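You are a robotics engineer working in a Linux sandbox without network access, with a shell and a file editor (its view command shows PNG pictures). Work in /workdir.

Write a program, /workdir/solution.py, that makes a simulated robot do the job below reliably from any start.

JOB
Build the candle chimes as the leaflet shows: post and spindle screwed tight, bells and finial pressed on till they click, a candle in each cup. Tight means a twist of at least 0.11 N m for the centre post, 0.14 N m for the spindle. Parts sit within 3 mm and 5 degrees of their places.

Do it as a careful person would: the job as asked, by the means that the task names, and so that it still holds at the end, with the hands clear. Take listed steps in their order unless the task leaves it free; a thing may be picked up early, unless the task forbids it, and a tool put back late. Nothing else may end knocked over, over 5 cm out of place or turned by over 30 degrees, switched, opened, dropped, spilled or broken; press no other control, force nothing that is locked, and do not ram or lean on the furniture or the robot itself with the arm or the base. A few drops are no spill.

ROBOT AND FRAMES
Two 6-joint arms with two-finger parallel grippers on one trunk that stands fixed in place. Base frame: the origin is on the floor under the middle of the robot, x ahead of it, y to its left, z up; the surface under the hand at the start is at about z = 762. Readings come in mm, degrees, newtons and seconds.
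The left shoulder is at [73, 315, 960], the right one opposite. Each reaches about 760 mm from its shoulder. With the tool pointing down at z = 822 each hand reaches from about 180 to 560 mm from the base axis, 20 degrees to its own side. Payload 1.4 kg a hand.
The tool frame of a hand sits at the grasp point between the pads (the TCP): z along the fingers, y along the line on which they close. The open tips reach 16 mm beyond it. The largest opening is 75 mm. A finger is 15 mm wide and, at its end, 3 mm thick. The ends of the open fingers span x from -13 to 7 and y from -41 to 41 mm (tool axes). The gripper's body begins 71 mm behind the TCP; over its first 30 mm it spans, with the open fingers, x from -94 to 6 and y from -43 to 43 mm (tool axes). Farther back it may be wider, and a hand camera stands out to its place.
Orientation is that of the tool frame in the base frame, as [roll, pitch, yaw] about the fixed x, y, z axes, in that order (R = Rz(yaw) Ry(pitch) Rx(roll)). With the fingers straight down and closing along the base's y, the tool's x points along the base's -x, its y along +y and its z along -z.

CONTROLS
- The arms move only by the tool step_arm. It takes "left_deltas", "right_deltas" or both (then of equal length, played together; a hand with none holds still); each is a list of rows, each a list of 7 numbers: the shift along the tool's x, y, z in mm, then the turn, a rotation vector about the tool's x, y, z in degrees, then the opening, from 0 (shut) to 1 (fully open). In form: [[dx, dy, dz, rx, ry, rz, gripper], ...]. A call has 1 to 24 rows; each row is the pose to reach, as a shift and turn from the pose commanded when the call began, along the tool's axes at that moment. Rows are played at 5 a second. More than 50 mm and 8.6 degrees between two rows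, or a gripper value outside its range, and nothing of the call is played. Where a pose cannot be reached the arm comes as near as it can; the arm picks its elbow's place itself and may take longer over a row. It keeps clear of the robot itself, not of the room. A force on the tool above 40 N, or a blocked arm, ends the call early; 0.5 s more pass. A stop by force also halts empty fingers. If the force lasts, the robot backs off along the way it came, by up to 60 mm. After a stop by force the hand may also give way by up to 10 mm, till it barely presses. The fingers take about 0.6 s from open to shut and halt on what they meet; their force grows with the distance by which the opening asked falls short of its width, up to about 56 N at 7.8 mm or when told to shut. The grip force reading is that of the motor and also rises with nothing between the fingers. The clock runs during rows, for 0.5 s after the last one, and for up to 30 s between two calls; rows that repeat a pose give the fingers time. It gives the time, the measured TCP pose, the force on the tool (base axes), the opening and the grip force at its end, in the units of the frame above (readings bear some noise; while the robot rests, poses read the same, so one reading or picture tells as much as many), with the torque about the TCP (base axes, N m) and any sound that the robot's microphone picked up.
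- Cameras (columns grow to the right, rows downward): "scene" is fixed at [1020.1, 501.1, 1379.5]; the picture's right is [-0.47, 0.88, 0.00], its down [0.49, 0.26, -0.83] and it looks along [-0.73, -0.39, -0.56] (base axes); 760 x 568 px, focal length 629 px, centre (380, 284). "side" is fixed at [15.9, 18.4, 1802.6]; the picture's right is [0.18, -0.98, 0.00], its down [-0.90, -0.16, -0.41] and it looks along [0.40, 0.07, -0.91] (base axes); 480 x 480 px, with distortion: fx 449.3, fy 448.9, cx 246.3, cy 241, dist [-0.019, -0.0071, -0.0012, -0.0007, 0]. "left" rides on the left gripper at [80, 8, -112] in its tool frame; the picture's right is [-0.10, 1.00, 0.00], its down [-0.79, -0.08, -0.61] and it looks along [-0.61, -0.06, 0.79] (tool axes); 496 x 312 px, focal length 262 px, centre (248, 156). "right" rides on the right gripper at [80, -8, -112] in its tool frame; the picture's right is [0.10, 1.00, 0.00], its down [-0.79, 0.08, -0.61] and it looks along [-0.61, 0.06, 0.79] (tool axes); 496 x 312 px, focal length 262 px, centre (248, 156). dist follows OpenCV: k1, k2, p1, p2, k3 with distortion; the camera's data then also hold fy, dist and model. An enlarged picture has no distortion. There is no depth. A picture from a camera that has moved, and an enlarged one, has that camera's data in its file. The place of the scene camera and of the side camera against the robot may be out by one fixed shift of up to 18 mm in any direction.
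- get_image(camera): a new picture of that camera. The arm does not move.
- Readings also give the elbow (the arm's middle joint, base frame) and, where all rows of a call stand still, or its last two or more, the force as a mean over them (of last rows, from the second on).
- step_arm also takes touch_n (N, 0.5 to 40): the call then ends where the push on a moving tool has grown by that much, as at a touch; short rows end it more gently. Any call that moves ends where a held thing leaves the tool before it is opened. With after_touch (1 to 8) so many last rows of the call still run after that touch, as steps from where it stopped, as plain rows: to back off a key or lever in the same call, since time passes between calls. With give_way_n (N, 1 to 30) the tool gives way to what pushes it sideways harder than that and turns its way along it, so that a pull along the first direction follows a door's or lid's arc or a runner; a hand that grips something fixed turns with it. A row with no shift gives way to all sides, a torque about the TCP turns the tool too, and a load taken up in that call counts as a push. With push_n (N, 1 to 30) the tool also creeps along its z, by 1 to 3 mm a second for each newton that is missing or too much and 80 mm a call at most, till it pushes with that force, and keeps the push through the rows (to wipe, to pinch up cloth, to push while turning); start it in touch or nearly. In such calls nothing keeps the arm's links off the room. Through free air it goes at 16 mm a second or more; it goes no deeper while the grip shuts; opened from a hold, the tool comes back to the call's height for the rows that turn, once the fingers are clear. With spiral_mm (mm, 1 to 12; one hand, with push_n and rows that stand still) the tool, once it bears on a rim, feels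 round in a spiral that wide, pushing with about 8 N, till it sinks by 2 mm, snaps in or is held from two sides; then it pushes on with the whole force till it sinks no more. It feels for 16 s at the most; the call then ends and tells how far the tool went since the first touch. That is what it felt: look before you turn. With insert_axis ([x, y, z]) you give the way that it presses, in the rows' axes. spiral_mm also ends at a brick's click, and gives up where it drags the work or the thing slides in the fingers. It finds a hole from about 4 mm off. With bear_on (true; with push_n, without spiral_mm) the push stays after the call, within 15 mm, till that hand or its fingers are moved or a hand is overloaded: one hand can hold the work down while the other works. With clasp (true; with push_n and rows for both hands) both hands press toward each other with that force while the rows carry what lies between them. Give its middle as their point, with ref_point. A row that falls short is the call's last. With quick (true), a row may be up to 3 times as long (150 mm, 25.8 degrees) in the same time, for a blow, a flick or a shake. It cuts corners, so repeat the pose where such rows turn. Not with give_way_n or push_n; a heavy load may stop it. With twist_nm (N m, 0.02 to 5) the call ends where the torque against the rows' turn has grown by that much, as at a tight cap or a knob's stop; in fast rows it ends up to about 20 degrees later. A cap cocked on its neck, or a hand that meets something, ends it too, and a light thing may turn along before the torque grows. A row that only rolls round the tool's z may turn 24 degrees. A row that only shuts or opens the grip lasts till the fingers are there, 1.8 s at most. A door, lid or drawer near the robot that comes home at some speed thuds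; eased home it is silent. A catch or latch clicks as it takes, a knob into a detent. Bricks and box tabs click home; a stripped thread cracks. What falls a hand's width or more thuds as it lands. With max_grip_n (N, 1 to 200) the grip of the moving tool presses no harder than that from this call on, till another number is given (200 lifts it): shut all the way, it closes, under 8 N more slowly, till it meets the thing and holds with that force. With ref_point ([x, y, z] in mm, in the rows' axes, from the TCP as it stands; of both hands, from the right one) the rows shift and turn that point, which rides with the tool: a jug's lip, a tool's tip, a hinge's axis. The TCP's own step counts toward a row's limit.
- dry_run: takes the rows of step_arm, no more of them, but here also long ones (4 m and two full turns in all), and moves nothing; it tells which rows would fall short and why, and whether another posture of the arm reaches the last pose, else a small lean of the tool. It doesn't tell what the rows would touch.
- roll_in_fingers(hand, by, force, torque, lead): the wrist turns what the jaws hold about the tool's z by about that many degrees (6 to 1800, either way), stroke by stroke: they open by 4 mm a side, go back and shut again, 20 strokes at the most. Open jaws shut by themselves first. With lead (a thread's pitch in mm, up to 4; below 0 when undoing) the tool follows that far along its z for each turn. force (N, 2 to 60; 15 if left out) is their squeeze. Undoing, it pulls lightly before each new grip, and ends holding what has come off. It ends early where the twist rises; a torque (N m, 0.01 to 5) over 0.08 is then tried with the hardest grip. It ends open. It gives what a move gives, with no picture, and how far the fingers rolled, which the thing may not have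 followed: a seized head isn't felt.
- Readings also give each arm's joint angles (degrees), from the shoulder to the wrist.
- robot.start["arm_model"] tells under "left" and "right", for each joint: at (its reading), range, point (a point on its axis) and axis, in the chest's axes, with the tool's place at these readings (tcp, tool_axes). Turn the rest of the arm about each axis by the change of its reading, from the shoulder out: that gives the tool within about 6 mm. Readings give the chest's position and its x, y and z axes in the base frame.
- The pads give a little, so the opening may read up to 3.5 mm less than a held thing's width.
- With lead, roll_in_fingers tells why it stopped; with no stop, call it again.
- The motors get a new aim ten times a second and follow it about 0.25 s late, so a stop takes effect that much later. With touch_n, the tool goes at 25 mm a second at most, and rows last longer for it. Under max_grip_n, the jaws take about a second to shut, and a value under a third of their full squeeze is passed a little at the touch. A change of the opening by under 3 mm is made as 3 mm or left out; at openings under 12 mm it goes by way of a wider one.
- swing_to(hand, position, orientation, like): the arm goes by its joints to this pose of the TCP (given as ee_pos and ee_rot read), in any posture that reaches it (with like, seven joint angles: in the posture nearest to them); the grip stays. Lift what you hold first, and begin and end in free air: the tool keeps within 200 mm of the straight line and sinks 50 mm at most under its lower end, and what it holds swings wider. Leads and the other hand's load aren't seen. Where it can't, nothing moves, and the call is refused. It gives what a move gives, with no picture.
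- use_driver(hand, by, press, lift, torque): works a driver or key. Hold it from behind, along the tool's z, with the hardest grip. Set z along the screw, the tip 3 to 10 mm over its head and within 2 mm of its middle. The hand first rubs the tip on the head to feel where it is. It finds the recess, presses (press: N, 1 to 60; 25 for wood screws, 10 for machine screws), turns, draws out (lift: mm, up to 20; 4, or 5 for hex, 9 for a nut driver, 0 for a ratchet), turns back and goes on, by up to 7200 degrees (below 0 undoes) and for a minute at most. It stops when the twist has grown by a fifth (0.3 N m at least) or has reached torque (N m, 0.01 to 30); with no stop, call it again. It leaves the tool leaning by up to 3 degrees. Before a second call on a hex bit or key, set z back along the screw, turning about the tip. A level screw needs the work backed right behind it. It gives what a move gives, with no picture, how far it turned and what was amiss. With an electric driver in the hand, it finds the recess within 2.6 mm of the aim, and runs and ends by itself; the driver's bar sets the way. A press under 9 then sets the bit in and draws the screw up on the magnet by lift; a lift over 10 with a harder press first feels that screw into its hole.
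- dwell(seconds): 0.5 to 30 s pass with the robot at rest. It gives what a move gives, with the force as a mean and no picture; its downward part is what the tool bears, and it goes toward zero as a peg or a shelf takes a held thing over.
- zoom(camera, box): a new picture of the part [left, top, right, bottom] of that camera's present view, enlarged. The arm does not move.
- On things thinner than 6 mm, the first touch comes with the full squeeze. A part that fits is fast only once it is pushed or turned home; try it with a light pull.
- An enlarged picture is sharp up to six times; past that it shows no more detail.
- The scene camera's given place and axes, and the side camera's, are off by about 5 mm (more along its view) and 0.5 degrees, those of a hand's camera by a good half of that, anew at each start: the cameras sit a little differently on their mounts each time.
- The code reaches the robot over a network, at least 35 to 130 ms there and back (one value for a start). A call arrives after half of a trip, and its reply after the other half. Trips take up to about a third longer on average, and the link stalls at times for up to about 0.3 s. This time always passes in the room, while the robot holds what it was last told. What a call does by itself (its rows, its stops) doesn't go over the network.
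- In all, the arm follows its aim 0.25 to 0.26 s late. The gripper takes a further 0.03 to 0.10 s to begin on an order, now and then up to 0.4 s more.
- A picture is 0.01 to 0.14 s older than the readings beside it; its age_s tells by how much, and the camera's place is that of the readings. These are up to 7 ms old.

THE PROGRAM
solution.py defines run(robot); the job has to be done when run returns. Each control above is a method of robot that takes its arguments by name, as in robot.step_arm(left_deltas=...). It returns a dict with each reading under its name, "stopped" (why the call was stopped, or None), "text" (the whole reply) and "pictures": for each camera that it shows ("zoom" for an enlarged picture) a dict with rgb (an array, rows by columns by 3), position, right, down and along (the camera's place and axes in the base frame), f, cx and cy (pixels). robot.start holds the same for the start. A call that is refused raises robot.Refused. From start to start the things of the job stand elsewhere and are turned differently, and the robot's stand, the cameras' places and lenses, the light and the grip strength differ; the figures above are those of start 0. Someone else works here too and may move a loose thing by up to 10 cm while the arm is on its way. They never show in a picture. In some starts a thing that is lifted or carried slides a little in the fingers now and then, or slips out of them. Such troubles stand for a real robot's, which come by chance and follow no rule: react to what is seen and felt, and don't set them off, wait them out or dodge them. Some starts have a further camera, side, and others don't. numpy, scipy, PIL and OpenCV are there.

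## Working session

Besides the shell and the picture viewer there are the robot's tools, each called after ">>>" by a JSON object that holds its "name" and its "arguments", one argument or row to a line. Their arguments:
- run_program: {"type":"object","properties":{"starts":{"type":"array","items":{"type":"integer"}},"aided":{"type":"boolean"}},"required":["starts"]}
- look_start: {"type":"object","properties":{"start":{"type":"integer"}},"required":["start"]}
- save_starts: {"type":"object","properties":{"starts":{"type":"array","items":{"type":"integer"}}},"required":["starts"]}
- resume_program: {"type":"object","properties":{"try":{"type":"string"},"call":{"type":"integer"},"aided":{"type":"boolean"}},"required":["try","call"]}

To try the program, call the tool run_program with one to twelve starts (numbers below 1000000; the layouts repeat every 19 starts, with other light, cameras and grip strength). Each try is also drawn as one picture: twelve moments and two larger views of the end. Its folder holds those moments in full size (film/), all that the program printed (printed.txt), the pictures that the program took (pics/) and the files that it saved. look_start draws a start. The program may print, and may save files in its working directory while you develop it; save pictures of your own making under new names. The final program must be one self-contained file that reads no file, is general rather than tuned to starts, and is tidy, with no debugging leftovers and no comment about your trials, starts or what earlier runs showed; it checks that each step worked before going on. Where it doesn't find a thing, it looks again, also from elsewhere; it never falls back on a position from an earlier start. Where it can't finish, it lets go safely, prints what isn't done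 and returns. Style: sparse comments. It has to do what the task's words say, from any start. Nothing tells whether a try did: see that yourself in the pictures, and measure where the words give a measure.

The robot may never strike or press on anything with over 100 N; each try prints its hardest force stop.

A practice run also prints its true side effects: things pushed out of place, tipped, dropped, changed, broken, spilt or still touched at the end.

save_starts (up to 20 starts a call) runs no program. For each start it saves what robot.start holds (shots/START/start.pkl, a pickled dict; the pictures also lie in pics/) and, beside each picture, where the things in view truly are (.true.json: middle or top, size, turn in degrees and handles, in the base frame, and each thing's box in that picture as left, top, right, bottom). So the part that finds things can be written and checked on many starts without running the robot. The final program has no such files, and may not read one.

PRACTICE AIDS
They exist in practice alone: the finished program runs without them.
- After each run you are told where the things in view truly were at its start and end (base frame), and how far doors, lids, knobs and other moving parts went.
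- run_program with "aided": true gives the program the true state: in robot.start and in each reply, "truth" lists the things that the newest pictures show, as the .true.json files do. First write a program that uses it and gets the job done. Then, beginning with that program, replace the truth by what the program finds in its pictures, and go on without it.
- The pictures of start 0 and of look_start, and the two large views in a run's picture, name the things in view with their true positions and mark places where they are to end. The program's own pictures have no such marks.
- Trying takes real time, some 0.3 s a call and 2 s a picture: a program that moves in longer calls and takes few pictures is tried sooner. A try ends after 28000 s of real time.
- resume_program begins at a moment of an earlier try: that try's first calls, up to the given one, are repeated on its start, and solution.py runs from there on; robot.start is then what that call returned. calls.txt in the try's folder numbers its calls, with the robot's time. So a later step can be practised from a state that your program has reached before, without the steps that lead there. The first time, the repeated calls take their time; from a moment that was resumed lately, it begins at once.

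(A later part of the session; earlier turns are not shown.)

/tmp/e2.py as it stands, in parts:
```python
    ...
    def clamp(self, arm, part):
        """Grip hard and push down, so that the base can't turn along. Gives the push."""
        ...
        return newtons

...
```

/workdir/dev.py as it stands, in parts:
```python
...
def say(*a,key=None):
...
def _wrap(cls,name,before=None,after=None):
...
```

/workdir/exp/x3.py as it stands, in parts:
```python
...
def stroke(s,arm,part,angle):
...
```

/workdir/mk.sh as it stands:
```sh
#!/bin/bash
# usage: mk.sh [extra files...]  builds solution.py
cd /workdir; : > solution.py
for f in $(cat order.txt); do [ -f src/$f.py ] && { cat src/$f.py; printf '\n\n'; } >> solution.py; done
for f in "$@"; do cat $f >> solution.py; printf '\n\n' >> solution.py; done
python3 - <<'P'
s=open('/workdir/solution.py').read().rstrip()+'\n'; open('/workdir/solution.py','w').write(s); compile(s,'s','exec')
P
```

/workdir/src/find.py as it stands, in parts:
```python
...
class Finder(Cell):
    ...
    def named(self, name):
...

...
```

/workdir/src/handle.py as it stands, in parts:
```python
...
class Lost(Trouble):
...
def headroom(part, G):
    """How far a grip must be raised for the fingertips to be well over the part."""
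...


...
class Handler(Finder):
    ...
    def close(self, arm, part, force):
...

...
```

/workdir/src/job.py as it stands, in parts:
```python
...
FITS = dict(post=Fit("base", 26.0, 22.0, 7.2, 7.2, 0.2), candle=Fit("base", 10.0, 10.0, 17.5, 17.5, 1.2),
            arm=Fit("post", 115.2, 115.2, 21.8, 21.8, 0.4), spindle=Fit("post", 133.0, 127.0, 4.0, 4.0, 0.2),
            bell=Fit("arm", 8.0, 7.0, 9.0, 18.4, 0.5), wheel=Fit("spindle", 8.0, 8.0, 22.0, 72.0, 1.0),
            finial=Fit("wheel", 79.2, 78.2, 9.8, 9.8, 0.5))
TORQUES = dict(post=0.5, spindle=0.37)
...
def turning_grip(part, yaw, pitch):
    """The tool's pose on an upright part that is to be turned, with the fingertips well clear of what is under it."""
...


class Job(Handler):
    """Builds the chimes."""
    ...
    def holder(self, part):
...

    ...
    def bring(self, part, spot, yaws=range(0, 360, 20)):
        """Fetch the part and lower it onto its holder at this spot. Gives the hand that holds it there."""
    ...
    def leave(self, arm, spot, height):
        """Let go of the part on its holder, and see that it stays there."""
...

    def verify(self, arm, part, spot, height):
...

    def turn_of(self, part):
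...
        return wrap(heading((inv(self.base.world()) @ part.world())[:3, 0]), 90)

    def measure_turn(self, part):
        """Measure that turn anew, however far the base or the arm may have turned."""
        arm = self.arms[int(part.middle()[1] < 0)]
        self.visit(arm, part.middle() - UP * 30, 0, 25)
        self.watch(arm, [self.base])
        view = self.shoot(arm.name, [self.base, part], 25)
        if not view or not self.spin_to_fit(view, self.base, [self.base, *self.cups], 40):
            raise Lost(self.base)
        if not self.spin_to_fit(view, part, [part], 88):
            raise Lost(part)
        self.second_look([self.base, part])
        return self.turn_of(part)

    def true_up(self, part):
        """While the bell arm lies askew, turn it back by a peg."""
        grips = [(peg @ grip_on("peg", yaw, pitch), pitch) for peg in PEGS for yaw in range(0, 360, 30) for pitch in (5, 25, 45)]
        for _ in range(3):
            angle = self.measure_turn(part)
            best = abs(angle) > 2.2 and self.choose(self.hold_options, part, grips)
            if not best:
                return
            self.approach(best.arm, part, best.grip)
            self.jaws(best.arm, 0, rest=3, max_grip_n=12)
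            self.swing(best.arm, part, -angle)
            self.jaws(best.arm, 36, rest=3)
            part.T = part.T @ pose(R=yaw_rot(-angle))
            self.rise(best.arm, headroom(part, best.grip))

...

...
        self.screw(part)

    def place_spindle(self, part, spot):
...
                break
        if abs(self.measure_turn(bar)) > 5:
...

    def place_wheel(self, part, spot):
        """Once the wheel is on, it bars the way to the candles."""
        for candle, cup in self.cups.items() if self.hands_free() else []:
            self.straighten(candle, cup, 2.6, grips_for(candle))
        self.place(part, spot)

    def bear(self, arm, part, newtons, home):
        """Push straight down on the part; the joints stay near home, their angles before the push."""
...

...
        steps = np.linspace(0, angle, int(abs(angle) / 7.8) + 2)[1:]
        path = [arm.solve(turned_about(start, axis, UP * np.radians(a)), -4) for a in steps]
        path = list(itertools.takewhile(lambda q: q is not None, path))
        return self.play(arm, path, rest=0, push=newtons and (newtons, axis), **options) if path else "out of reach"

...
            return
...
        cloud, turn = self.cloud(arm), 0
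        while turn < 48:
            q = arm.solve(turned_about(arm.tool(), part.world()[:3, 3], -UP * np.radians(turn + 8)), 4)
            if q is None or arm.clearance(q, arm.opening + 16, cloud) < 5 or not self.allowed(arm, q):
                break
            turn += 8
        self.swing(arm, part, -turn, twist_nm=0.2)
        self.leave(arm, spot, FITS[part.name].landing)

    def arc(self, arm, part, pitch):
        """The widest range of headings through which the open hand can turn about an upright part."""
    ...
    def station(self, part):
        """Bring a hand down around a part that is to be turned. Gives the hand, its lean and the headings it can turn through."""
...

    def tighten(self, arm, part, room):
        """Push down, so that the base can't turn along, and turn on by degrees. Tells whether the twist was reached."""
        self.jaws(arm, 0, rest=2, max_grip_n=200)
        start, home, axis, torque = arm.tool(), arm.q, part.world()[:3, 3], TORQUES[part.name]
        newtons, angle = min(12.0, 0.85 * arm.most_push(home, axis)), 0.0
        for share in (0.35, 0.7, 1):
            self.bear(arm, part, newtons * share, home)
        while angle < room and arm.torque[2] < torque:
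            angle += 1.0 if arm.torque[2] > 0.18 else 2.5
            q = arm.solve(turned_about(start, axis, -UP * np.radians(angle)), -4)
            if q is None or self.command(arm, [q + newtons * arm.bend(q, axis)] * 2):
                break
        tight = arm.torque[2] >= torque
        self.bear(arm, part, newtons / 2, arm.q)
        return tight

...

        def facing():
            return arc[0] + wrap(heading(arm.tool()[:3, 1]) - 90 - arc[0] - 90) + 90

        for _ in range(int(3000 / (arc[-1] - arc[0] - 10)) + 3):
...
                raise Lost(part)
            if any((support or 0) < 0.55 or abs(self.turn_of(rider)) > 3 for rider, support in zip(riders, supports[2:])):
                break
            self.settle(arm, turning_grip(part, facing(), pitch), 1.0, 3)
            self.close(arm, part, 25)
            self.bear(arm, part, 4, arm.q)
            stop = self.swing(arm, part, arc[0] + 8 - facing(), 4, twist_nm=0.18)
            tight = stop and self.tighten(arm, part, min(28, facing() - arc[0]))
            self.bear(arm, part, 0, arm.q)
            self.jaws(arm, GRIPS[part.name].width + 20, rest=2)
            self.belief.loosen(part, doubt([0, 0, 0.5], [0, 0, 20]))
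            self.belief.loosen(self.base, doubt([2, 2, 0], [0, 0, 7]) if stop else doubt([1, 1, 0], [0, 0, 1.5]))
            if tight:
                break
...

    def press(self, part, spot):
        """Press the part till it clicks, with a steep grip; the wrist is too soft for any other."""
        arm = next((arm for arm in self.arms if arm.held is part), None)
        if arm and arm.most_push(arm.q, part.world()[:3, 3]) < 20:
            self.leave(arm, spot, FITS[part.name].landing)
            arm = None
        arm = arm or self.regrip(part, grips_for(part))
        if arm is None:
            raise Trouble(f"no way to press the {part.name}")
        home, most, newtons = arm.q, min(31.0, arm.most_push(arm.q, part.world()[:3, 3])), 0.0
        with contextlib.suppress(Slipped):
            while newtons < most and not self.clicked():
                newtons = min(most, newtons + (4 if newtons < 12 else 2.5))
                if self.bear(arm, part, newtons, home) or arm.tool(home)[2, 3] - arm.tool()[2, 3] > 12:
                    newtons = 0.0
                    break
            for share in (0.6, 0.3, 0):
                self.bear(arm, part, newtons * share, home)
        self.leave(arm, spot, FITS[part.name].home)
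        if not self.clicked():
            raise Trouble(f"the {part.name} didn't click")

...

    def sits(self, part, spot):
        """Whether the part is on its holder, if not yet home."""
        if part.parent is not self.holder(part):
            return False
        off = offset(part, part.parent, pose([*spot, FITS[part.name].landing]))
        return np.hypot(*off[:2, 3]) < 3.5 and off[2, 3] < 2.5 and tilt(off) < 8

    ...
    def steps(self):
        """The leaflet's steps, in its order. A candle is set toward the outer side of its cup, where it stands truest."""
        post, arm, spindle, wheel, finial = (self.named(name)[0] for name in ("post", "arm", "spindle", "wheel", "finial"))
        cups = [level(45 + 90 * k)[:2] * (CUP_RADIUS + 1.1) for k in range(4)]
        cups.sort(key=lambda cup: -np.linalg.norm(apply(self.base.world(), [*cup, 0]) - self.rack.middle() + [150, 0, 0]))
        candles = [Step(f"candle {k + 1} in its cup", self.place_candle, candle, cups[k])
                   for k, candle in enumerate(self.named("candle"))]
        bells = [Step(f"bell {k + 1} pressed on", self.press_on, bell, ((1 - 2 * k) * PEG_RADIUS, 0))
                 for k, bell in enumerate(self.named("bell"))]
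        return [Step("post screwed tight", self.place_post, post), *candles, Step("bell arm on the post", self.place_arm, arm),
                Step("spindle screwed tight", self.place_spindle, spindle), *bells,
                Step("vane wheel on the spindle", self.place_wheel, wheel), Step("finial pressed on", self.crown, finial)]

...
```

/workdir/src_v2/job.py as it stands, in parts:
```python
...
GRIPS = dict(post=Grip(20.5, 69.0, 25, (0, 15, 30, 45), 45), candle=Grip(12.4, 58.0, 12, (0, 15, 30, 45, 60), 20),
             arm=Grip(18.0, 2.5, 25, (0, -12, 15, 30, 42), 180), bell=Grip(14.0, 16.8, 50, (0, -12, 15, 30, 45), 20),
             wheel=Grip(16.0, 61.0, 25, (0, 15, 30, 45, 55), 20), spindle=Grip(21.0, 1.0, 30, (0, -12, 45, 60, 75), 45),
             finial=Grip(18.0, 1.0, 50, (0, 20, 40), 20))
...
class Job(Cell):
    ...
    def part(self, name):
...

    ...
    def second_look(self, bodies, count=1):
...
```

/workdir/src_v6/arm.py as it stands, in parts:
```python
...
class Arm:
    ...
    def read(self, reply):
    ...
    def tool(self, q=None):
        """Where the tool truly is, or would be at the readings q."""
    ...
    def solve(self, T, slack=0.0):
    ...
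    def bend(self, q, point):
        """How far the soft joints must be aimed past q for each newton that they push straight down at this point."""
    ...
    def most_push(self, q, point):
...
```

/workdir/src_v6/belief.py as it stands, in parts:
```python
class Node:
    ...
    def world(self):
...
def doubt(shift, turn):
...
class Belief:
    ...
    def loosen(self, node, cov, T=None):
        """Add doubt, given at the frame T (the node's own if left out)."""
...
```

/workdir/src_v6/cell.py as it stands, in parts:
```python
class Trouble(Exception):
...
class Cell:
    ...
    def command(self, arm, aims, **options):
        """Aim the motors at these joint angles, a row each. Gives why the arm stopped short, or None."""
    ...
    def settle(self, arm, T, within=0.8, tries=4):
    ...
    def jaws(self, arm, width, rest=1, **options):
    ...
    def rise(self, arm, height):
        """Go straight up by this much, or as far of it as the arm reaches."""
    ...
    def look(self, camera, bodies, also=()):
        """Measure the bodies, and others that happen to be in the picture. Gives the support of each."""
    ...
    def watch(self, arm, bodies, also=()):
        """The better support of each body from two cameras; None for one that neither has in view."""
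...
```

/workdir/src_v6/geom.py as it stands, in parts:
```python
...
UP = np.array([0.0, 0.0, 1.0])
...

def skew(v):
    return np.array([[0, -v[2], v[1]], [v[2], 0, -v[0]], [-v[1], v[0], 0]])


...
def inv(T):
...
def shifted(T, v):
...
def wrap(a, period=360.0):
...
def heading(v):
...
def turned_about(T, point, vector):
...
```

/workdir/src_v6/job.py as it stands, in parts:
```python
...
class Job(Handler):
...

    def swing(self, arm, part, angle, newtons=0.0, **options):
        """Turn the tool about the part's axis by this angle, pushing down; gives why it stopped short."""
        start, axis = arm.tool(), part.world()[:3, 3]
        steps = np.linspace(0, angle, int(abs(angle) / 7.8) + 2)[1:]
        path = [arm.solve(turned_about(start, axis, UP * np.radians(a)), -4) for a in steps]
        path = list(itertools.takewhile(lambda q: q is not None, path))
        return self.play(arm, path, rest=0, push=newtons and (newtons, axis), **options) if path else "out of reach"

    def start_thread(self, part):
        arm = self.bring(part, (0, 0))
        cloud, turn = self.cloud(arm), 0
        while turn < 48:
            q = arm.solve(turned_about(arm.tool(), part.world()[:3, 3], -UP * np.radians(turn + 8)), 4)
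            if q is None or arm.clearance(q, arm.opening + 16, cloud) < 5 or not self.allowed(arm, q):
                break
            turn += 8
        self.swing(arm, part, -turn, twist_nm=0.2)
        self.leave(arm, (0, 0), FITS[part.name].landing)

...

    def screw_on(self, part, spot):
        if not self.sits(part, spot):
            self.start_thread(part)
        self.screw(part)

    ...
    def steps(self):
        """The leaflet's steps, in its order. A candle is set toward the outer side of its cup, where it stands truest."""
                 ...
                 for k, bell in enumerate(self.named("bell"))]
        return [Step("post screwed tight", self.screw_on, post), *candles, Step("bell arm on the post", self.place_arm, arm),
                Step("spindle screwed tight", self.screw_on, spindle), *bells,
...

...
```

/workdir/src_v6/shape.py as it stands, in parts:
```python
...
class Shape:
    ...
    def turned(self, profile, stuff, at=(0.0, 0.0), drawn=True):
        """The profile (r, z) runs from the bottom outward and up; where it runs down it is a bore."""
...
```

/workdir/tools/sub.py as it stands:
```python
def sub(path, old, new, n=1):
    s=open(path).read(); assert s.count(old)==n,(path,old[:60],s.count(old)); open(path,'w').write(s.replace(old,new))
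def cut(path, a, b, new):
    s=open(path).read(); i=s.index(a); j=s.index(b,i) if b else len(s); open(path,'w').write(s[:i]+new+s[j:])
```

```bash
cd /workdir; cut -c1-150 runs/035_start71/log.txt | awk '/STEP 7/{exit} {print}' | head -130
```

```text
BELIEF base 411,16,778 y29 t0; leaflet 744,-140,894 y-96 t0; rack 550,266,775 y114 t0; candle 397,-36,821 y107 t0; candle 465,1,821 y58 t0; candle 358
CHECKPOINT 6 call 715 t0 cpu1 
STEP 6 spindle screwed tight 
  #716 t1015 L8 93.9mm 44.3d g41 > 330.3 75.1 1033.8 F1,-0,0 M0.01 op40.7 sq0   
   @717 left: base 91/2.4 
   @718 scene: base 89/0.0 
   @719 left: base 85/0.0 cand 85/0.1 cand 65/0.3 cand 79/0.4 cand 89/0.2 
 spin base True yaw 29.1 cpu0.3 
   @719 left: arm 10/0.1 arm 8/0.0 arm 18/0.1 arm 6/0.0 arm 81!3/0.2 
 spin arm True yaw 53.7 cpu0.4 
   @720 scene: base 84/0.0 arm 75/0.0 
 ASKEW 24.5 
    TRUE base 404,9,779 y28 t0 f762; arm 404,10,912 y-127 t0 f899; 
-- slacken spindle 
-- approach left spindle 
  #723 t1018 L1 0.0mm 0.0d g45 > 328.2 75.0 1034.4 F1,-1,2 M-0.02 op44.7 sq0   
  #724 t1020 L4 100.4mm 4.9d g45 > 409.6 19.1 1023.2 F-2,1,-0 M0.03 op44.7 sq0   
-- check left spindle 
   @725 left: spin 85/2.0 arm 90/0.5 cand 66/1.6 
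   @726 scene: spin 84/0.0 
   @727 scene: rack 77/0.1 whee 81/0.0 fini 76/0.0 bell 80/0.0 bell 77/0.0 
  #728 t1025 L11 79.3mm 0.3d g45 touch_=18 > 407.7 20.9 945.1 F-1,0,0 M0.07 op44.7 sq0   
   @729 left: fing 76/0.0 fing 74/0.0 spin 75/0.8 whee 55/1.0 arm 78/0.3 cand 88/0.1 cand 54/0.6 whee 56/0.8 arm 79/0.4 cand 88/0.2 cand 55/0.8 spin 7
  #730 t1027 L3 12.5mm 0.4d g45 touch_=18 > 407.8 21.2 932.6 F0,-0,0 M0.02 op44.7 sq0   
   @731 left: fing 73/0.0 fing 76/0.0 spin 67/0.5 spin 71/0.8 
  #732 t1028 L2 2.2mm 0.4d g45 > 407.7 21.0 930.7 F-0,1,1 M0.02 op44.7 sq0   
  #733 t1029 L2 0.7mm 0.2d g45 > 407.5 20.9 930.5 F1,-0,0 M0.04 op44.7 sq0   
  #734 t1030 L2 0.6mm 0.1d g45 > 407.5 20.8 930.4 F-1,0,-0 M0.01 op44.7 sq0   
  #735 t1033 L3 0.0mm 0.0d g0 max_gr=25 > 407.4 19.5 929.7 F0,1,-0 M0.04 op20.0 sq21   
  #736 t1034 L2 0.0mm 0.0d g0 max_gr=200 > 407.3 19.5 929.7 F0,-0,-0 M0.02 op19.6 sq54   
  #737 t1035 L4 23.6mm 4.6d g0 > 406.1 19.3 928.3 F-2,3,2 M-0.11 op19.6 sq54   
  #738 t1036 L4 23.6mm 4.4d g0 > 405.7 19.0 927.2 F1,1,10 M-0.04 op19.6 sq54   
  #739 t1038 L4 19.4mm 3.8d g0 > 405.3 19.7 926.9 F1,0,12 M-0.04 op19.6 sq54   
  #740 t1041 L11 33.9mm 80.8d g0 > 405.9 14.5 927.2 F-3,6,12 M-0.05 op19.6 sq54   
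  #741 t1042 L4 21.6mm 3.3d g0 > 406.6 15.2 928.8 F3,-1,8 M-0.02 op19.6 sq54   
  #742 t1044 L4 23.0mm 4.0d g0 > 407.6 16.0 930.3 F5,-3,3 M0.01 op19.6 sq54   
  #743 t1045 L2 0.0mm 0.0d g41 > 407.5 16.6 929.6 F-1,1,0 M-0.03 op40.6 sq0   
  #744 t1047 L8 69.2mm 0.8d g41 > 406.7 16.4 987.2 F-1,3,-1 M-0.02 op40.6 sq0  {'left hand out of reach, approached as far as the arm can': 'row 7 (ro
  #745 t1048 hand=left > 407.4 16.5 986.9 F-5,7,-5 M0.00 op40.6 sq0   
-- true_up arm 
 route left 3 cpu1.6 
  #746 t1053 L15 111.9mm 81.0d g41 > 329.3 76.9 1033.2 F2,-1,-0 M0.04 op40.6 sq0   
   @747 left: base 85/2.1 
   @748 scene: base 90/0.9 
   @749 left: base 83/0.1 cand 90/0.1 cand 74/0.3 cand 77/0.2 cand 90/0.1 
 spin base True yaw 29.3 cpu0.2 
   @749 left: arm 4/0.1 arm 4/0.1 arm 4/0.0 arm 5/0.1 arm 4/0.0 arm 4/0.1 arm 4/0.1 arm 6/0.0 arm 3/0.1 arm 7/0.1 arm 5/0.1 arm 10/0.1 arm 8/0.1 arm 1
 spin arm True yaw 134.7 cpu1.6 
   @750 scene: base 86/0.0 arm 58/0.3 arm 88/1.1 
 ASKEW 15.3 
    TRUE base 404,9,779 y28 t0 f762; arm 403,10,913 y-46 t0 f899; 
 OPTION cpu0: 123 left [('lean 25 toward -45', array([448.4, -21.8, 921.2]))] 
-- approach left arm 
  #753 t1058 L1 0.0mm 0.0d g42 > 327.7 77.2 1034.4 F-0,-0,0 M0.04 op40.6 sq0   
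 route left 4 cpu0.2 
  #754 t1060 L11 172.6mm 6.6d g42 > 448.5 -22.3 961.4 F7,-6,2 M0.01 op40.6 sq0   
-- check left arm 
   @755 left: fing 92/0.0 arm 85/3.4 whee 85/1.7 spin 93/2.4 cand 66/0.2 cand 48/1.2 whee 83/5.7 spin 94/2.6 cand 70/0.5 cand 69!4/2.9 arm 76/0.7 
   @756 scene: arm 89/0.0 
   @757 scene: rack 79/0.1 fini 76/0.0 bell 75/0.0 bell 76/0.0 
  #758 t1063 L4 20.1mm 1.8d g42 touch_=18 > 449.0 -22.9 935.7 F2,-2,0 M0.01 op40.6 sq0   
   @759 left: fing 96/0.0 fing 93/0.0 arm 86/1.2 whee 73/0.8 spin 93/1.3 cand 79/0.6 cand 71/0.6 
  #760 t1065 L3 12.0mm 0.2d g42 touch_=18 > 449.3 -22.7 925.2 F2,-2,1 M-0.02 op40.6 sq0   
   @761 left: fing 95/0.0 fing 96/0.0 arm 84/0.4 
  #762 t1066 L2 2.7mm 0.3d g42 > 448.8 -21.8 921.8 F3,-2,0 M0.04 op40.6 sq0   
  #763 t1070 L3 0.0mm 0.0d g0 max_gr=12 > 448.8 -21.7 921.7 F1,-0,0 M0.02 op8.1 sq14   
  #764 t1071 L2 15.8mm 15.6d g0 > 437.9 -30.8 922.3 F5,-3,0 M0.04 op8.1 sq14   
  #765 t1072 L3 0.0mm 0.0d g36 > 436.7 -29.4 922.7 F-0,0,-2 M0.00 op36.1 sq0   
  #766 t1074 L6 46.2mm 0.2d g36 > 435.9 -28.1 974.1 F-3,2,-0 M0.01 op36.1 sq0   
 route left 3 cpu0.5 
  #767 t1079 L17 165.0mm 21.9d g36 > 327.6 76.5 1036.9 F0,-0,-1 M0.00 op36.1 sq0   
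   @768 left: base 87/2.9 
   @769 scene: base 66/0.4 base 90/1.1 
   @770 left: base 79/0.7 cand 88/0.3 cand 75/0.7 cand 86/0.4 cand 86/0.6 
 spin base True yaw 29.0 cpu0.2 
   @770 left: arm 72/0.2 
 spin arm True yaw 122.5 cpu0.1 
   @771 scene: base 85/0.1 arm 72/0.1 
 ASKEW 3.3 
    TRUE base 404,9,779 y28 t0 f762; arm 403,10,912 y-59 t0 f899; 
 OPTION cpu0: 122 left [('lean 25 toward -58', array([440.1, -28.5, 921.2]))] 
-- approach left arm 
  #774 t1082 L1 0.0mm 0.0d g42 > 326.3 77.1 1038.1 F1,-1,1 M0.00 op42.1 sq0   
 route left 3 cpu0.6 
  #775 t1085 L8 171.9mm 18.7d g42 > 440.9 -31.1 961.0 F6,-5,2 M0.01 op42.1 sq0   
-- check left arm 
   @776 left: fing 92/0.0 arm 87/2.7 whee 82/0.7 spin 84/1.3 cand 79/0.7 cand 23/0.5 whee 84/4.1 spin 85/2.3 cand 86/0.3 cand 30/2.0 arm 87/0.3 
   @777 scene: arm 78/0.1 
   @778 scene: rack 80/0.1 fini 76/0.0 bell 79/0.0 bell 77/0.0 
  #779 t1088 L4 25.8mm 0.7d g42 touch_=18 > 439.1 -28.5 933.7 F3,-3,0 M-0.01 op42.1 sq0   
   @780 left: fing 96/0.0 fing 94/0.0 arm 91/1.0 whee 70/0.6 spin 83/0.7 cand 92/0.2 cand 44!3/1.3 whee 70/0.6 spin 85/0.6 cand 90/0.4 cand 54!4/2.1 a
  #781 t1090 L3 13.3mm 0.2d g42 touch_=18 > 439.9 -28.9 922.1 F1,-2,1 M0.01 op42.1 sq0   
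   @782 left: fing 97/0.0 fing 96/0.0 arm 89/0.9 
  #783 t1091 L2 1.8mm 0.2d g42 > 439.6 -28.7 919.6 F-2,2,-0 M-0.02 op42.1 sq0   
  #784 t1092 L2 0.7mm 0.2d g42 > 440.1 -28.2 919.8 F-0,0,-0 M0.02 op42.1 sq0   
  #785 t1093 L2 0.5mm 0.2d g42 > 439.9 -28.8 921.1 F2,-1,1 M-0.05 op42.1 sq0   
  #786 t1097 L3 0.0mm 0.0d g0 max_gr=12 > 439.7 -28.2 923.5 F-0,0,0 M0.02 op7.8 sq36   
  #787 t1098 L1 4.4mm 3.6d g0 > 437.4 -29.8 924.3 F4,-4,1 M0.10 op7.8 sq35   
  #788 t1099 L3 0.0mm 0.0d g36 > 436.8 -29.0 923.2 F1,-2,0 M0.02 op35.8 sq0   
  #789 t1101 L6 44.2mm 0.3d g36 > 437.3 -28.6 974.0 F-3,1,-1 M0.06 op35.8 sq0   
 route left 3 cpu0.3 
  #790 t1103 L8 163.5mm 22.1d g36 > 326.6 77.0 1033.1 F-0,2,-0 M-0.02 op35.8 sq0   
   @791 left: base 90/2.2 
   @792 scene: base 86/0.1 
   @793 left: base 86/0.1 cand 89/0.0 cand 75/0.6 cand 90/0.1 cand 87/0.2 
 spin base True yaw 29.2 cpu0.2 
   @793 left: arm 71/0.2 
 spin arm True yaw 120.3 cpu0.1 
   @794 scene: base 86/0.0 arm 79/0.0 
 ASKEW 1.0 
    TRUE base 404,9,779 y28 t0 f762; arm 403,10,912 y-61 t0 f899; 
-- screw spindle 
-- approach left spindle 
  #797 t1106 L1 0.0mm 0.0d g45 > 326.5 77.6 1034.5 F0,-0,-1 M-0.01 op44.8 sq0   
  #798 t1108 L5 102.1mm 5.3d g45 > 407.0 18.6 1023.9 F2,-2,4 M-0.04 op44.8 sq0   
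-- check left spindle 
   @799 left: spin 78/1.6 arm 77/0.2 cand 65/1.6 
   @800 scene: spin 77/0.1 
   @801 scene: base 86/0.0 rack 81/0.1 whee 81/0.0 fini 76/0.0 bell 80/0.0 bell 77/0.0 
  #802 t1113 L11 79.4mm 0.9d g45 touch_=18 > 407.0 21.3 942.2 F2,-1,1 M0.03 op44.8 sq0   
   @803 left: fing 76/0.0 fing 76/0.0 spin 74/1.2 whee 54/2.3 arm 57/0.3 cand 73/0.5 cand 85/0.9 whee 53/1.4 arm 66/0.4 cand 82/0.2 cand 84/0.9 spin 6
  #804 t1115 L3 11.2mm 0.6d g45 touch_=18 > 407.9 20.0 933.3 F0,-2,0 M0.03 op44.8 sq0   
   @805 left: fing 75/0.0 fing 77/0.0 spin 67/0.3 spin 66/0.5 
  #806 t1116 L2 2.1mm 0.3d g45 > 407.9 19.7 932.4 F0,1,1 M0.00 op44.8 sq0   
  #807 t1118 L2 0.6mm 0.1d g45 > 407.2 19.8 929.6 F-0,-1,1 M0.03 op44.8 sq0   
  #808 t1118 L2 1.0mm 0.2d g45 > 407.3 19.8 929.9 F-2,1,-1 M0.04 op44.8 sq0   
  #809 t1122 L12 9.7mm 90.3d g45 > 406.6 12.9 930.4 F-5,7,-2 M-0.09 op44.8 sq0   
   @810 left: fing 73/0.0 fing 75/0.0 post 73/6.1 spin 83/0.4 base 81/0.3 arm 83/0.3 cand 38/1.0 cand 84/0.2 cand 82/0.1 bell 72/0.7 bell 68/0.1 base 
  #811 t1124 L2 4.5mm 0.7d g45 > 408.8 11.5 930.7 F2,-1,1 M0.00 op44.8 sq0   
```

```bash
cd /workdir && cat > /tmp/e3.py <<'E'
exec(open('/workdir/tools/sub.py').read())
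J='/workdir/src/job.py'
cut(J,'    def clamp(','    def press(','''    def tighten(self, arm, part, room):
        """Push down, so that the base can't turn along, and turn on by degrees. Tells whether the twist was reached."""
        self.jaws(arm, 0, rest=2, max_grip_n=200)
        start, home, axis, torque = arm.tool(), arm.q, part.world()[:3, 3], TORQUES[part.name]
        newtons, angle = min(12.0, 0.85 * arm.most_push(home, axis)), 0.0
        for share in (0.35, 0.7, 1):
            self.bear(arm, part, newtons * share, home)
        while angle < room and arm.torque[2] < torque:
            angle += 1.0 if arm.torque[2] > 0.18 else 2.5
            q = arm.solve(turned_about(start, axis, -UP * np.radians(angle)), -4)
            if q is None or self.command(arm, [q + newtons * arm.bend(q, axis)] * 2):
                break
        tight = arm.torque[2] >= torque
        self.bear(arm, part, newtons / 2, arm.q)
        return tight

    def screw(self, part, riders=()):
        """Turn the part down stroke by stroke. Tells whether it got tight; it breaks off if a rider has been turned."""
        (arm, pitch, arc), pair, tight = self.station(part), [part, self.holder(part)], False

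        def facing():
            return arc[0] + wrap(heading(arm.tool()[:3, 1]) - 90 - arc[0] - 90) + 90

        for _ in range(int(3000 / (arc[-1] - arc[0] - 10)) + 3):
            self.swing(arm, part, arc[-1] - facing(), lift=turning_grip(part, 0, pitch)[2, 3] + 1 - arm.tool()[2, 3])
            supports = self.look(arm.name, [*pair, *riders], self.things)
            if not any(supports[:2]) and not any(self.second_look(pair)):
                raise Lost(part)
            if any((support or 0) < 0.55 or abs(self.skew(rider)) > 3 for rider, support in zip(riders, supports[2:])):
                break
            self.settle(arm, turning_grip(part, facing(), pitch), 1.0, 3)
            self.close(arm, part, 25)
            self.bear(arm, part, 4, arm.q)
            stop = self.swing(arm, part, arc[0] + 8 - facing(), 4, twist_nm=0.18)
            tight = stop and self.tighten(arm, part, min(28, facing() - arc[0]))
            self.bear(arm, part, 0, arm.q)
            self.jaws(arm, GRIPS[part.name].width + 20, rest=2)
            self.belief.loosen(part, doubt([0, 0, 0.5], [0, 0, 20]))
            self.belief.loosen(self.base, doubt([2, 2, 0], [0, 0, 7]) if stop else doubt([1, 1, 0], [0, 0, 1.5]))
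            if tight:
                break
        else:
            raise Trouble(f"the {part.name} doesn't get tight")
        self.rise(arm, headroom(part, inv(part.world()) @ arm.tool()))
        if tight:
            self.watch(arm, [self.base], self.things)
            self.verify(arm, part, (0, 0), FITS[part.name].home)
        return tight

''')
sub(J,'''    def swing(self, arm, part, angle, newtons=0.0, **options):
        """Turn the tool about the part's axis by this angle, pushing down; gives why it stopped short."""
        start, axis = arm.tool(), part.world()[:3, 3]
''','''    def swing(self, arm, part, angle, newtons=0.0, lift=0.0, **options):
        """Turn the tool about the part's axis by this angle, pushing down or lifted; gives why it stopped short."""
        start, axis = shifted(arm.tool(), UP * lift), part.world()[:3, 3]
''')
cut(J,'    def place_spindle(','    def place_wheel(','''    def place_post(self, part, spot):
        self.start_thread(part, spot)
        self.screw(part)

    def place_spindle(self, part, spot):
        """The bell arm is free to turn till the spindle clamps it."""
        bar = self.named("arm")[0]
        self.start_thread(part, spot)
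        for riders in [[bar]] * 4 + [[]]:
            self.true_up(bar)
            if self.screw(part, riders):
                break
        if abs(self.askew(bar)) > 5:
            print("The bell arm has been clamped askew.")

''')
sub(J,'''        self.true_up(part)
''','')
cut(J,'    def screw_on(','    def sits(','')
sub(J,'self.screw_on, post','self.place_post, post')
sub(J,'''    def start_thread(self, part):
        arm = self.bring(part, (0, 0))
''','''    def start_thread(self, part, spot):
        if self.sits(part, spot):
            return
        arm = self.bring(part, spot)
''')
sub(J,"self.leave(arm, (0, 0), FITS[part.name].landing)","self.leave(arm, spot, FITS[part.name].landing)")
sub(J,'''    def askew(self, part):
        """Measure by how much the bell arm is turned from midway between the candles."""
''','''    def skew(self, part):
        """By how much the bell arm is turned from midway between the candles."""
        return wrap(heading((inv(self.base.world()) @ part.world())[:3, 0]), 90)

    def askew(self, part):
        """Measure the skew anew, however far the base or the arm may have turned."""
''')
sub(J,'''        self.second_look([self.base, part])
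        return wrap(heading((inv(self.base.world()) @ part.world())[:3, 0]), 90)
''','''        self.second_look([self.base, part])
        return self.skew(part)
''')
s=open(J).read().replace('self.skew(','self.turn_of(').replace('def skew(','def turn_of(').replace('self.askew(','self.measure_turn(').replace('def askew(','def measure_turn(').replace('Measure the skew anew','Measure that turn anew'); open(J,'w').write(s)
E
python3 /tmp/e3.py && sed -i "s/'slacken',//; s/_wrap(Job,'askew'/_wrap(Job,'measure_turn'/" dev.py && cat > exp/r73.py <<'E'
UNTIL=99
RESUME='/workdir/runs/032_start73/ck_6.pkl'
_LAST={}
def _watch_truth(s,*a,**k):
    for j,o in enumerate(getattr(s,'truth',None) or []):
        if o['name']=='chime candle':
            key=min(list(_LAST)+[None],key=lambda q: 25 if q is None else np.hypot(q[0]-o['centre'][0],q[1]-o['centre'][1])) or tuple(o['centre'][:2])
            if abs(_LAST.get(key,0)-o['tilt'])>=1.5: say('CANDLE',key,'tilt',_LAST.get(key,0),'->',o['tilt'],o['centre']); _LAST[key]=o['tilt']
            _LAST.setdefault(key,0)
_wrap(Cell,'shoot',after=_watch_truth)
_sw=Job.swing; _CNT=[0]
def _swing(s,arm,part,angle,newtons=0.0,lift=0.0,**o):
    if part.name=='spindle' and lift:
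        _CNT[0]+=1
        if _CNT[0]==9: say('BRUSH'); _sw(s,arm,part,angle/2,0,lift); _sw(s,arm,part,angle/2,0,-12); s.rise(arm,12); return
    return _sw(s,arm,part,angle,newtons,lift,**o)
Job.swing=_swing
E
./mk.sh dev.py exp/r73.py && grep -a CHECKPOINT runs/032_start73/log.txt
```

```text
CHECKPOINT 0 call 46 t83 cpu26 
CHECKPOINT 1 call 253 t384 cpu43 
CHECKPOINT 2 call 337 t476 cpu54 
CHECKPOINT 3 call 385 t527 cpu60 
CHECKPOINT 4 call 437 t575 cpu66 
CHECKPOINT 5 call 479 t617 cpu71 
CHECKPOINT 6 call 528 t663 cpu77 
CHECKPOINT 7 call 777 t1054 cpu100 
CHECKPOINT 8 call 835 t1112 cpu109 
CHECKPOINT 9 call 904 t1185 cpu118 
```

```bash
cd /workdir && sed -i 's/0,-12); s.rise(arm,12)/0,-15); s.rise(arm,15)/' exp/r73.py && ./mk.sh dev.py exp/r73.py
```

```text
(no output)
```

>>> {"name": "resume_program", "arguments": {
  "try": "032_start73",
  "call": 528,
  "aided": true
}}

```text
start 73: the program ran to its end; ended at 1437 s after 638 calls; force stops 0; side effects: none; picture: runs/036_start73/film.png
truly, at the start (base frame, mm): chime base middle [455.0, 27.0, 779.0], turned 92.0 degrees; chime candle middle [491.0, 434.0, 818.0], turned -75.0 degrees; chime candle middle [502.0, 391.0, 818.0], turned -75.0 degrees; chime candle middle [513.0, 347.0, 818.0], turned -75.0 degrees; chime candle middle [525.0, 304.0, 818.0], turned -75.0 degrees; bell arm middle [302.0, -181.0, 775.0], turned 71.0 degrees; vane wheel middle [461.0, -255.0, 806.0], turned 177.0 degrees; centre post middle [513.0, -132.0, 830.0], turned -88.0 degrees; spindle middle [349.0, 166.0, 773.0], turned -138.0 degrees; bell middle [262.0, 211.0, 777.0], turned -38.0 degrees; bell middle [419.0, 404.0, 777.0], turned -142.0 degrees; flame finial middle [475.0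, 210.0, 771.0], turned -68.0 degrees; candle rack middle [508.0, 369.0, 775.0], turned -75.0 degrees; leaflet middle [722.0, 59.0, 895.0], turned -77.0 degrees
truly, at the end (base frame, mm): chime base middle [454.0, 30.0, 779.0], turned 90.0 degrees; chime candle middle [415.0, 69.0, 822.0], turned -139.0 degrees; chime candle middle [494.0, 70.0, 822.0], turned -78.0 degrees; chime candle middle [415.0, -10.0, 822.0], turned -98.0 degrees; chime candle middle [493.0, -9.0, 822.0], turned -94.0 degrees; bell arm middle [455.0, 30.0, 912.0], turned 92.0 degrees; vane wheel middle [454.0, 30.0, 963.0], turned -139.0 degrees; centre post middle [454.0, 30.0, 853.0], turned -68.0 degrees; spindle middle [454.0, 30.0, 951.0], turned 146.0 degrees; bell middle [453.0, 88.0, 921.0], turned 14.0 degrees; bell middle [456.0, -28.0, 921.0], turned 167.0 degrees; flame finial middle [454.0, 30.0, 1018.0], turned 128.0 degrees; candle rack middle [505.0, 369.0, 775.0], turned -75.0 degrees
```

```bash
cd /workdir; grep -an "STEP\|TROUBLE\|ASKEW\|BRUSH\|CANDLE\|LEAN\|VERIFIED\|tight\|STOPPED\|CRASH\|END\|true_up\|TRUE base" runs/036_start73/log.txt | cut -c1-160
```

```text
4:STEP 6 spindle screwed tight 
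19:TROUBLE Lost("the spindle isn't where it was") t670 #537 check:1732 <approach:1751 <grasp:1772 <lift:1790 <take:1830 <bring:1952 <start_thread:2111 <place_sp
30:    TRUE base 455,28,779 y89 t0 f762; candle 416,68,822 y-140 t0 f772; candle 495,68,822 y-80 t0 f772; candle 416,-11,822 y-98 t0 f772; candle 494,-11,822 y-
32:STEP 6 spindle screwed tight 
119: VERIFIED spindle -0.0,-0.0,0.2 tilt 0.2 yaw 2 
121:-- true_up arm 
131: ASKEW -0.0 
132:    TRUE base 455,29,779 y89 t0 f762; arm 456,29,912 y89 t0 f899; 
196:CANDLE (495.0, 68.0) tilt 0 -> 2 [496.0, 68.0, 822.0] 
226:BRUSH 
297:CANDLE (495.0, 68.0) tilt 2 -> 4 [497.0, 69.0, 822.0] 
305:-- tighten left spindle 
321: tight False 
332:-- tighten left spindle 
341: tight True 
348: VERIFIED spindle 0.3,-0.1,0.4 tilt 0.1 yaw -9 
359: ASKEW -0.3 
360:    TRUE base 455,29,779 y89 t0 f762; arm 455,29,912 y89 t0 f899; 
363:STEP 7 bell 1 pressed on 
424: VERIFIED bell 0.2,0.1,0.3 tilt 0.3 yaw -39 
428:STEP 8 bell 2 pressed on 
481: VERIFIED bell -0.3,-0.0,0.7 tilt 0.8 yaw -141 
514: VERIFIED bell 0.3,-0.0,0.3 tilt 1.0 yaw -142 
518:STEP 9 vane wheel on the spindle 
520: LEAN candle 0.1 
522: LEAN candle 0.4 
524: LEAN candle 4.3 
547:CANDLE (495.0, 68.0) tilt 4 -> 2 [495.0, 68.0, 830.0] 
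564: VERIFIED candle -1.2,-0.5,0.3 tilt 1.6 yaw 105 
567: LEAN candle 1.6 
568: LEAN candle 0.8 
627: VERIFIED wheel 0.4,0.4,0.5 tilt 0.2 yaw 159 
631:STEP 10 finial pressed on 
733: VERIFIED finial 0.1,-0.1,-0.2 tilt 0.3 yaw -138 
764: VERIFIED finial 0.3,0.1,-0.1 tilt 0.5 yaw -133 
767: LEAN wheel 0.1 
772: LEAN candle 0.4 
774: LEAN candle 0.1 
776: LEAN candle 2.0 
777: LEAN candle 0.9 
782:END t1437 cpu77 MB191 
```

```bash
cd /workdir && sed -n '1,31p;133,150p;185,240p' runs/036_start73/log.txt | cut -c1-160
```

```text
BELIEF base 450,30,778 y0 t0; leaflet 720,64,894 y-77 t0; rack 501,371,774 y104 t0; candle 489,-9,822 y80 t0; candle 411,-8,822 y80 t0; candle 490,69,821 y99 t0
CHECKPOINT 6 call 528 t0 cpu2 
STEP 6 spindle screwed tight 
-- start_thread spindle 
-- take spindle 
 OPTION cpu0: 85 left [('lean 13 toward -104', array([350.7, 198. , 781. ])), ('lean 78 toward -36', array([443.8,  35.7, 927. ]))] 
-- grasp left spindle 
-- approach left spindle 
  #533 t666 L1 0.0mm 0.0d g45 > 449.2 35.5 965.6 F0,0,-1 M-0.02 op45.3 sq0   
 route left 4 cpu0.5 
  #534 t670 L15 240.8mm 55.1d g45 > 348.4 199.5 827.1 F-0,1,0 M-0.01 op45.3 sq0   
-- check left spindle 
   @535 left: fing 85/0.0 fing 89/0.0 spin 16/0.7 spin 17/1.2 bell 91/2.4 bell 91/2.4 spin 12/0.3 spin 17/1.7 
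 chart left @536 
 guess spindle 0.49 at [318.8 104.  772.4] cpu0.4 
   @537 left: spin 37/2.1 spin 47/3.3 spin 28/1.9 
 confirm spindle False  
TROUBLE Lost("the spindle isn't where it was") t670 #537 check:1732 <approach:1751 <grasp:1772 <lift:1790 <take:1830 <bring:1952 <start_thread:2111 <place_spind
  #538 t673 L3 4.0mm 0.1d g45 > 349.4 198.2 827.9 F0,1,0 M0.01 op45.3 sq0   
  #539 t674 L4 31.3mm 0.2d g45 > 349.8 198.1 857.8 F-0,-0,-1 M0.02 op45.3 sq0   
  #540 t675 R3 1.1mm 0.2d g28 > 245.5 -468.4 983.4 F-2,2,-2 M0.02 op28.8 sq0   
  #541 t676 R2 0.0mm 0.0d g36 > 245.6 -468.2 983.4 F0,-1,0 M0.02 op36.0 sq0   
-- trace spindle 
 chart scene @542 
   @542 scene: base 82/0.0 whee 81/0.0 post 76/0.0 arm 84/0.0 
 guess spindle 0.71 at [321.4 120.9 772.4] cpu1.4 
   @543 scene: spin 91/2.0 spin 37/4.6 spin 36/2.3 
 confirm spindle True [314.3  80.2 772. ] 
    TRUE base 455,28,779 y89 t0 f762; candle 416,68,822 y-140 t0 f772; candle 495,68,822 y-80 t0 f772; candle 416,-11,822 y-98 t0 f772; candle 494,-11,822 y-95 
BELIEF base 450,30,778 y0 t0; leaflet 720,64,894 y-77 t0; rack 501,371,774 y104 t0; candle 489,-9,822 y80 t0; candle 411,-8,822 y80 t0; candle 490,69,821 y99 t0
-- screw spindle 
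-- approach left spindle 
  #626 t749 L1 0.0mm 0.0d g45 > 361.5 85.0 1041.9 F1,-0,-0 M0.00 op45.0 sq0   
  #627 t750 L4 101.7mm 5.4d g45 > 445.6 32.8 1033.3 F-6,4,-5 M0.09 op45.0 sq0   
-- check left spindle 
   @628 left: spin 89/1.9 arm 86/0.7 
   @629 scene: spin 89/0.0 
   @630 scene: rack 88/0.1 whee 84/0.0 fini 75/0.0 bell 72/0.0 bell 68/0.0 
  #631 t755 L12 80.4mm 2.3d g45 touch_=18 > 447.0 33.3 953.4 F-3,0,-0 M0.06 op45.0 sq0   
   @632 left: fing 71/0.0 fing 73/0.0 spin 73/0.9 whee 66/1.2 arm 78/0.3 
  #633 t756 L3 12.3mm 0.3d g45 touch_=18 > 446.2 33.3 941.5 F-4,3,-2 M-0.01 op45.0 sq0   
   @634 left: fing 71/0.0 fing 74/0.0 spin 70/0.3 spin 74/0.5 
  #635 t758 L2 2.7mm 0.4d g45 > 445.8 33.1 938.5 F1,0,1 M-0.01 op45.0 sq0   
  #636 t758 L2 0.4mm 0.2d g45 > 445.7 32.9 938.5 F-1,1,-0 M-0.02 op45.0 sq0   
  #637 t759 L2 0.4mm 0.1d g45 > 445.9 33.2 938.5 F-1,0,0 M-0.03 op45.0 sq0   
  #638 t762 L9 7.2mm 69.5d g45 > 446.4 27.3 943.1 F3,-3,1 M0.01 op45.0 sq0   
   @639 left: fing 72/0.0 fing 68/0.0 arm 83/2.4 post 80/0.4 spin 69/0.2 spin 73/0.4 base 92/0.4 fini 81/0.2 cand 83/0.1 cand 75/0.0 cand 81/0.2 
  #640 t763 L2 3.3mm 0.4d g45 > 445.1 28.1 935.9 F-1,0,-1 M0.00 op45.0 sq0   
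  #675 t830 L2 0.0mm 0.0d g41 > 450.2 33.3 938.7 F-2,1,-1 M-0.03 op40.9 sq0   
  #676 t834 L18 9.4mm 136.2d g41 > 448.5 28.9 942.6 F-7,6,-3 M-0.09 op40.9 sq0   
   @677 left: fing 77/0.0 fing 67/0.0 arm 81/0.2 post 71/0.7 post 78/0.6 spin 68/0.5 spin 66/0.7 base 90/0.4 fini 75/0.4 cand 82/0.1 cand 76/0.0 cand 86/0.1 
  #678 t836 L2 4.2mm 0.5d g41 touch_=18 > 446.2 27.9 935.0 F0,-1,1 M-0.03 op40.9 sq0   
  #679 t837 L2 1.6mm 0.4d g41 > 447.0 27.5 935.4 F6,-6,2 M-0.03 op40.9 sq0   
  #680 t839 L3 0.0mm 0.0d g0 max_gr=25 > 446.2 27.1 935.4 F0,-1,-1 M0.01 op20.1 sq21   
  #681 t840 L4 16.0mm 2.9d g0 > 445.8 26.5 934.5 F-1,2,2 M-0.04 op20.1 sq21   
  #682 t845 L18 18.9mm 135.8d g0 twist_=0.18 > 450.0 35.2 933.7 F-5,0,0 M0.03 op19.8 sq27   
  #683 t847 L4 17.8mm 3.2d g0 > 449.8 34.1 934.7 F2,-1,-0 M-0.05 op19.8 sq26   
  #684 t848 L2 0.0mm 0.0d g41 > 449.5 34.4 935.5 F-1,-0,-1 M0.00 op40.9 sq0   
  #685 t852 L18 11.5mm 136.2d g41 > 449.0 28.5 941.7 F-7,7,-3 M0.02 op40.9 sq0   
CANDLE (495.0, 68.0) tilt 0 -> 2 [496.0, 68.0, 822.0] 
   @686 left: fing 75/0.0 fing 66/0.0 arm 82/1.2 post 78/0.2 spin 69/0.4 spin 68/0.6 base 92/0.2 fini 76/0.3 cand 83/0.1 cand 80/0.0 cand 89/0.1 
  #687 t854 L2 4.1mm 0.4d g41 touch_=18 > 445.7 27.8 932.3 F2,-2,2 M-0.05 op40.9 sq0   
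  #688 t855 L2 2.3mm 0.4d g41 > 445.8 27.9 932.5 F0,-0,-1 M-0.05 op40.9 sq0   
  #689 t856 L2 1.7mm 0.4d g41 > 446.8 28.2 936.3 F4,-4,0 M-0.02 op40.9 sq0   
  #690 t858 L3 0.0mm 0.0d g0 max_gr=25 > 445.8 26.7 939.9 F3,-4,1 M0.00 op19.8 sq26   
  #691 t859 L4 14.1mm 2.8d g0 > 445.3 26.3 938.9 F2,-1,4 M0.02 op19.8 sq26   
  #692 t864 L18 19.2mm 135.6d g0 twist_=0.18 > 449.6 34.6 937.9 F-6,2,-0 M0.05 op19.8 sq26   
  #693 t866 L4 16.6mm 3.2d g0 > 448.9 32.1 939.1 F-0,0,1 M-0.04 op19.8 sq26   
  #694 t867 L2 0.0mm 0.0d g41 > 449.3 33.7 939.1 F-0,1,-1 M0.00 op40.6 sq0   
  #695 t871 L18 11.0mm 136.7d g41 > 449.1 27.7 940.7 F-5,5,-1 M-0.10 op40.6 sq0   
   @696 left: fing 75/0.0 fing 69/0.0 arm 81/0.7 post 75/0.3 spin 67/0.5 spin 66/0.7 base 92/0.3 fini 80/0.4 cand 83/0.2 cand 80/0.0 cand 90/0.1 
  #697 t872 L2 5.1mm 0.7d g41 > 446.3 27.5 938.1 F0,0,0 M-0.04 op40.6 sq0   
  #698 t874 L2 1.3mm 0.1d g41 > 445.9 27.9 937.7 F1,0,1 M-0.01 op40.6 sq0   
  #699 t874 L2 0.9mm 0.1d g41 > 446.0 28.0 937.4 F-0,-0,0 M0.02 op40.6 sq0   
  #700 t877 L3 0.0mm 0.0d g0 max_gr=25 > 446.7 27.3 935.4 F1,-1,1 M-0.02 op20.1 sq21   
  #701 t878 L4 11.5mm 2.3d g0 > 446.3 27.1 934.6 F1,-0,2 M-0.02 op20.1 sq21   
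  #702 t883 L18 18.0mm 135.9d g0 twist_=0.18 > 449.5 33.9 933.7 F-5,2,0 M0.09 op20.1 sq21   
  #703 t885 L4 17.8mm 3.3d g0 > 449.3 32.7 934.9 F-1,0,-1 M0.01 op20.1 sq21   
  #704 t886 L2 0.0mm 0.0d g41 > 449.2 32.4 935.0 F-2,1,-1 M0.02 op40.9 sq0   
  #705 t890 L18 9.4mm 136.4d g41 > 449.3 29.1 941.2 F-8,8,-2 M-0.02 op40.9 sq0   
   @706 left: fing 76/0.0 fing 70/0.0 arm 82/0.8 post 74/0.5 spin 67/0.5 spin 65/0.6 base 90/0.3 fini 76/0.2 cand 82/0.0 cand 77/0.0 cand 89/0.1 
  #707 t892 L2 6.5mm 0.4d g41 touch_=18 > 445.2 28.5 932.3 F3,-3,1 M0.02 op40.9 sq0   
  #708 t893 L2 2.3mm 0.5d g41 > 446.0 27.8 933.2 F0,0,1 M-0.01 op40.9 sq0   
  #709 t894 L2 1.3mm 0.3d g41 > 446.0 27.7 933.7 F0,-1,-1 M-0.01 op40.9 sq0   
  #710 t896 L3 0.0mm 0.0d g0 max_gr=25 > 445.8 27.2 936.2 F-0,1,-1 M-0.03 op20.1 sq21   
  #711 t898 L4 15.3mm 3.0d g0 > 445.2 26.5 935.8 F0,1,2 M0.01 op20.1 sq21   
  #712 t903 L18 19.6mm 135.6d g0 twist_=0.18 > 450.3 35.5 935.6 F8,-3,5 M0.00 op20.1 sq21   
  #713 t905 L4 18.3mm 3.1d g0 > 449.8 34.4 936.1 F0,-1,0 M-0.01 op20.1 sq21   
  #714 t906 L2 0.0mm 0.0d g41 > 450.1 35.0 935.7 F2,-1,0 M-0.01 op40.9 sq0   
BRUSH 
  #715 t908 L9 8.3mm 68.1d g41 > 446.1 31.5 937.3 F0,-0,-1 M-0.04 op40.9 sq0   
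  #716 t910 L9 18.7mm 68.4d g41 > 447.8 26.6 926.7 F1,-1,-0 M-0.02 op40.9 sq0   
  #717 t912 L3 18.5mm 0.2d g41 > 447.8 27.3 944.7 F-8,6,-2 M0.01 op40.9 sq0   
   @718 left: fing 76/0.0 fing 71/0.0 arm 81/1.1 post 74/0.6 spin 68/0.4 spin 67/0.5 base 91/0.2 fini 83/0.2 cand 83/0.4 cand 84/0.0 cand 90/0.1 
  #719 t914 L3 9.0mm 0.1d g41 touch_=18 > 445.3 27.4 932.4 F2,-2,-0 M-0.03 op40.9 sq0   
  #720 t914 L2 1.9mm 0.4d g41 > 445.5 27.9 932.8 F2,-1,1 M0.01 op40.9 sq0   
  #721 t915 L2 1.6mm 0.2d g41 > 446.8 27.2 935.0 F-1,0,-1 M0.00 op40.9 sq0   
  #722 t918 L3 0.0mm 0.0d g0 max_gr=25 > 447.0 27.6 935.0 F1,-2,0 M0.01 op20.1 sq20   
  #723 t919 L4 16.2mm 2.8d g0 > 446.0 26.7 934.5 F6,-5,6 M-0.06 op20.1 sq26   
  #724 t924 L18 17.5mm 135.5d g0 twist_=0.18 > 449.9 33.7 933.5 F-5,2,1 M0.05 op19.8 sq27   
  #725 t926 L4 18.0mm 3.2d g0 > 449.7 32.7 934.7 F1,-0,0 M0.05 op19.8 sq26   
  #726 t927 L2 0.0mm 0.0d g41 > 450.3 32.5 936.5 F-2,1,-0 M0.00 op40.9 sq0   
  #727 t931 L18 8.1mm 136.3d g41 > 448.5 29.6 939.5 F-6,6,-2 M-0.05 op40.9 sq0   
   @728 left: fing 77/0.0 fing 70/0.0 arm 81/1.0 post 70/0.1 post 72/0.7 spin 66/0.5 spin 65/0.5 base 91/0.2 fini 83/0.2 cand 85/0.4 cand 76/0.1 cand 87/0.2 
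```

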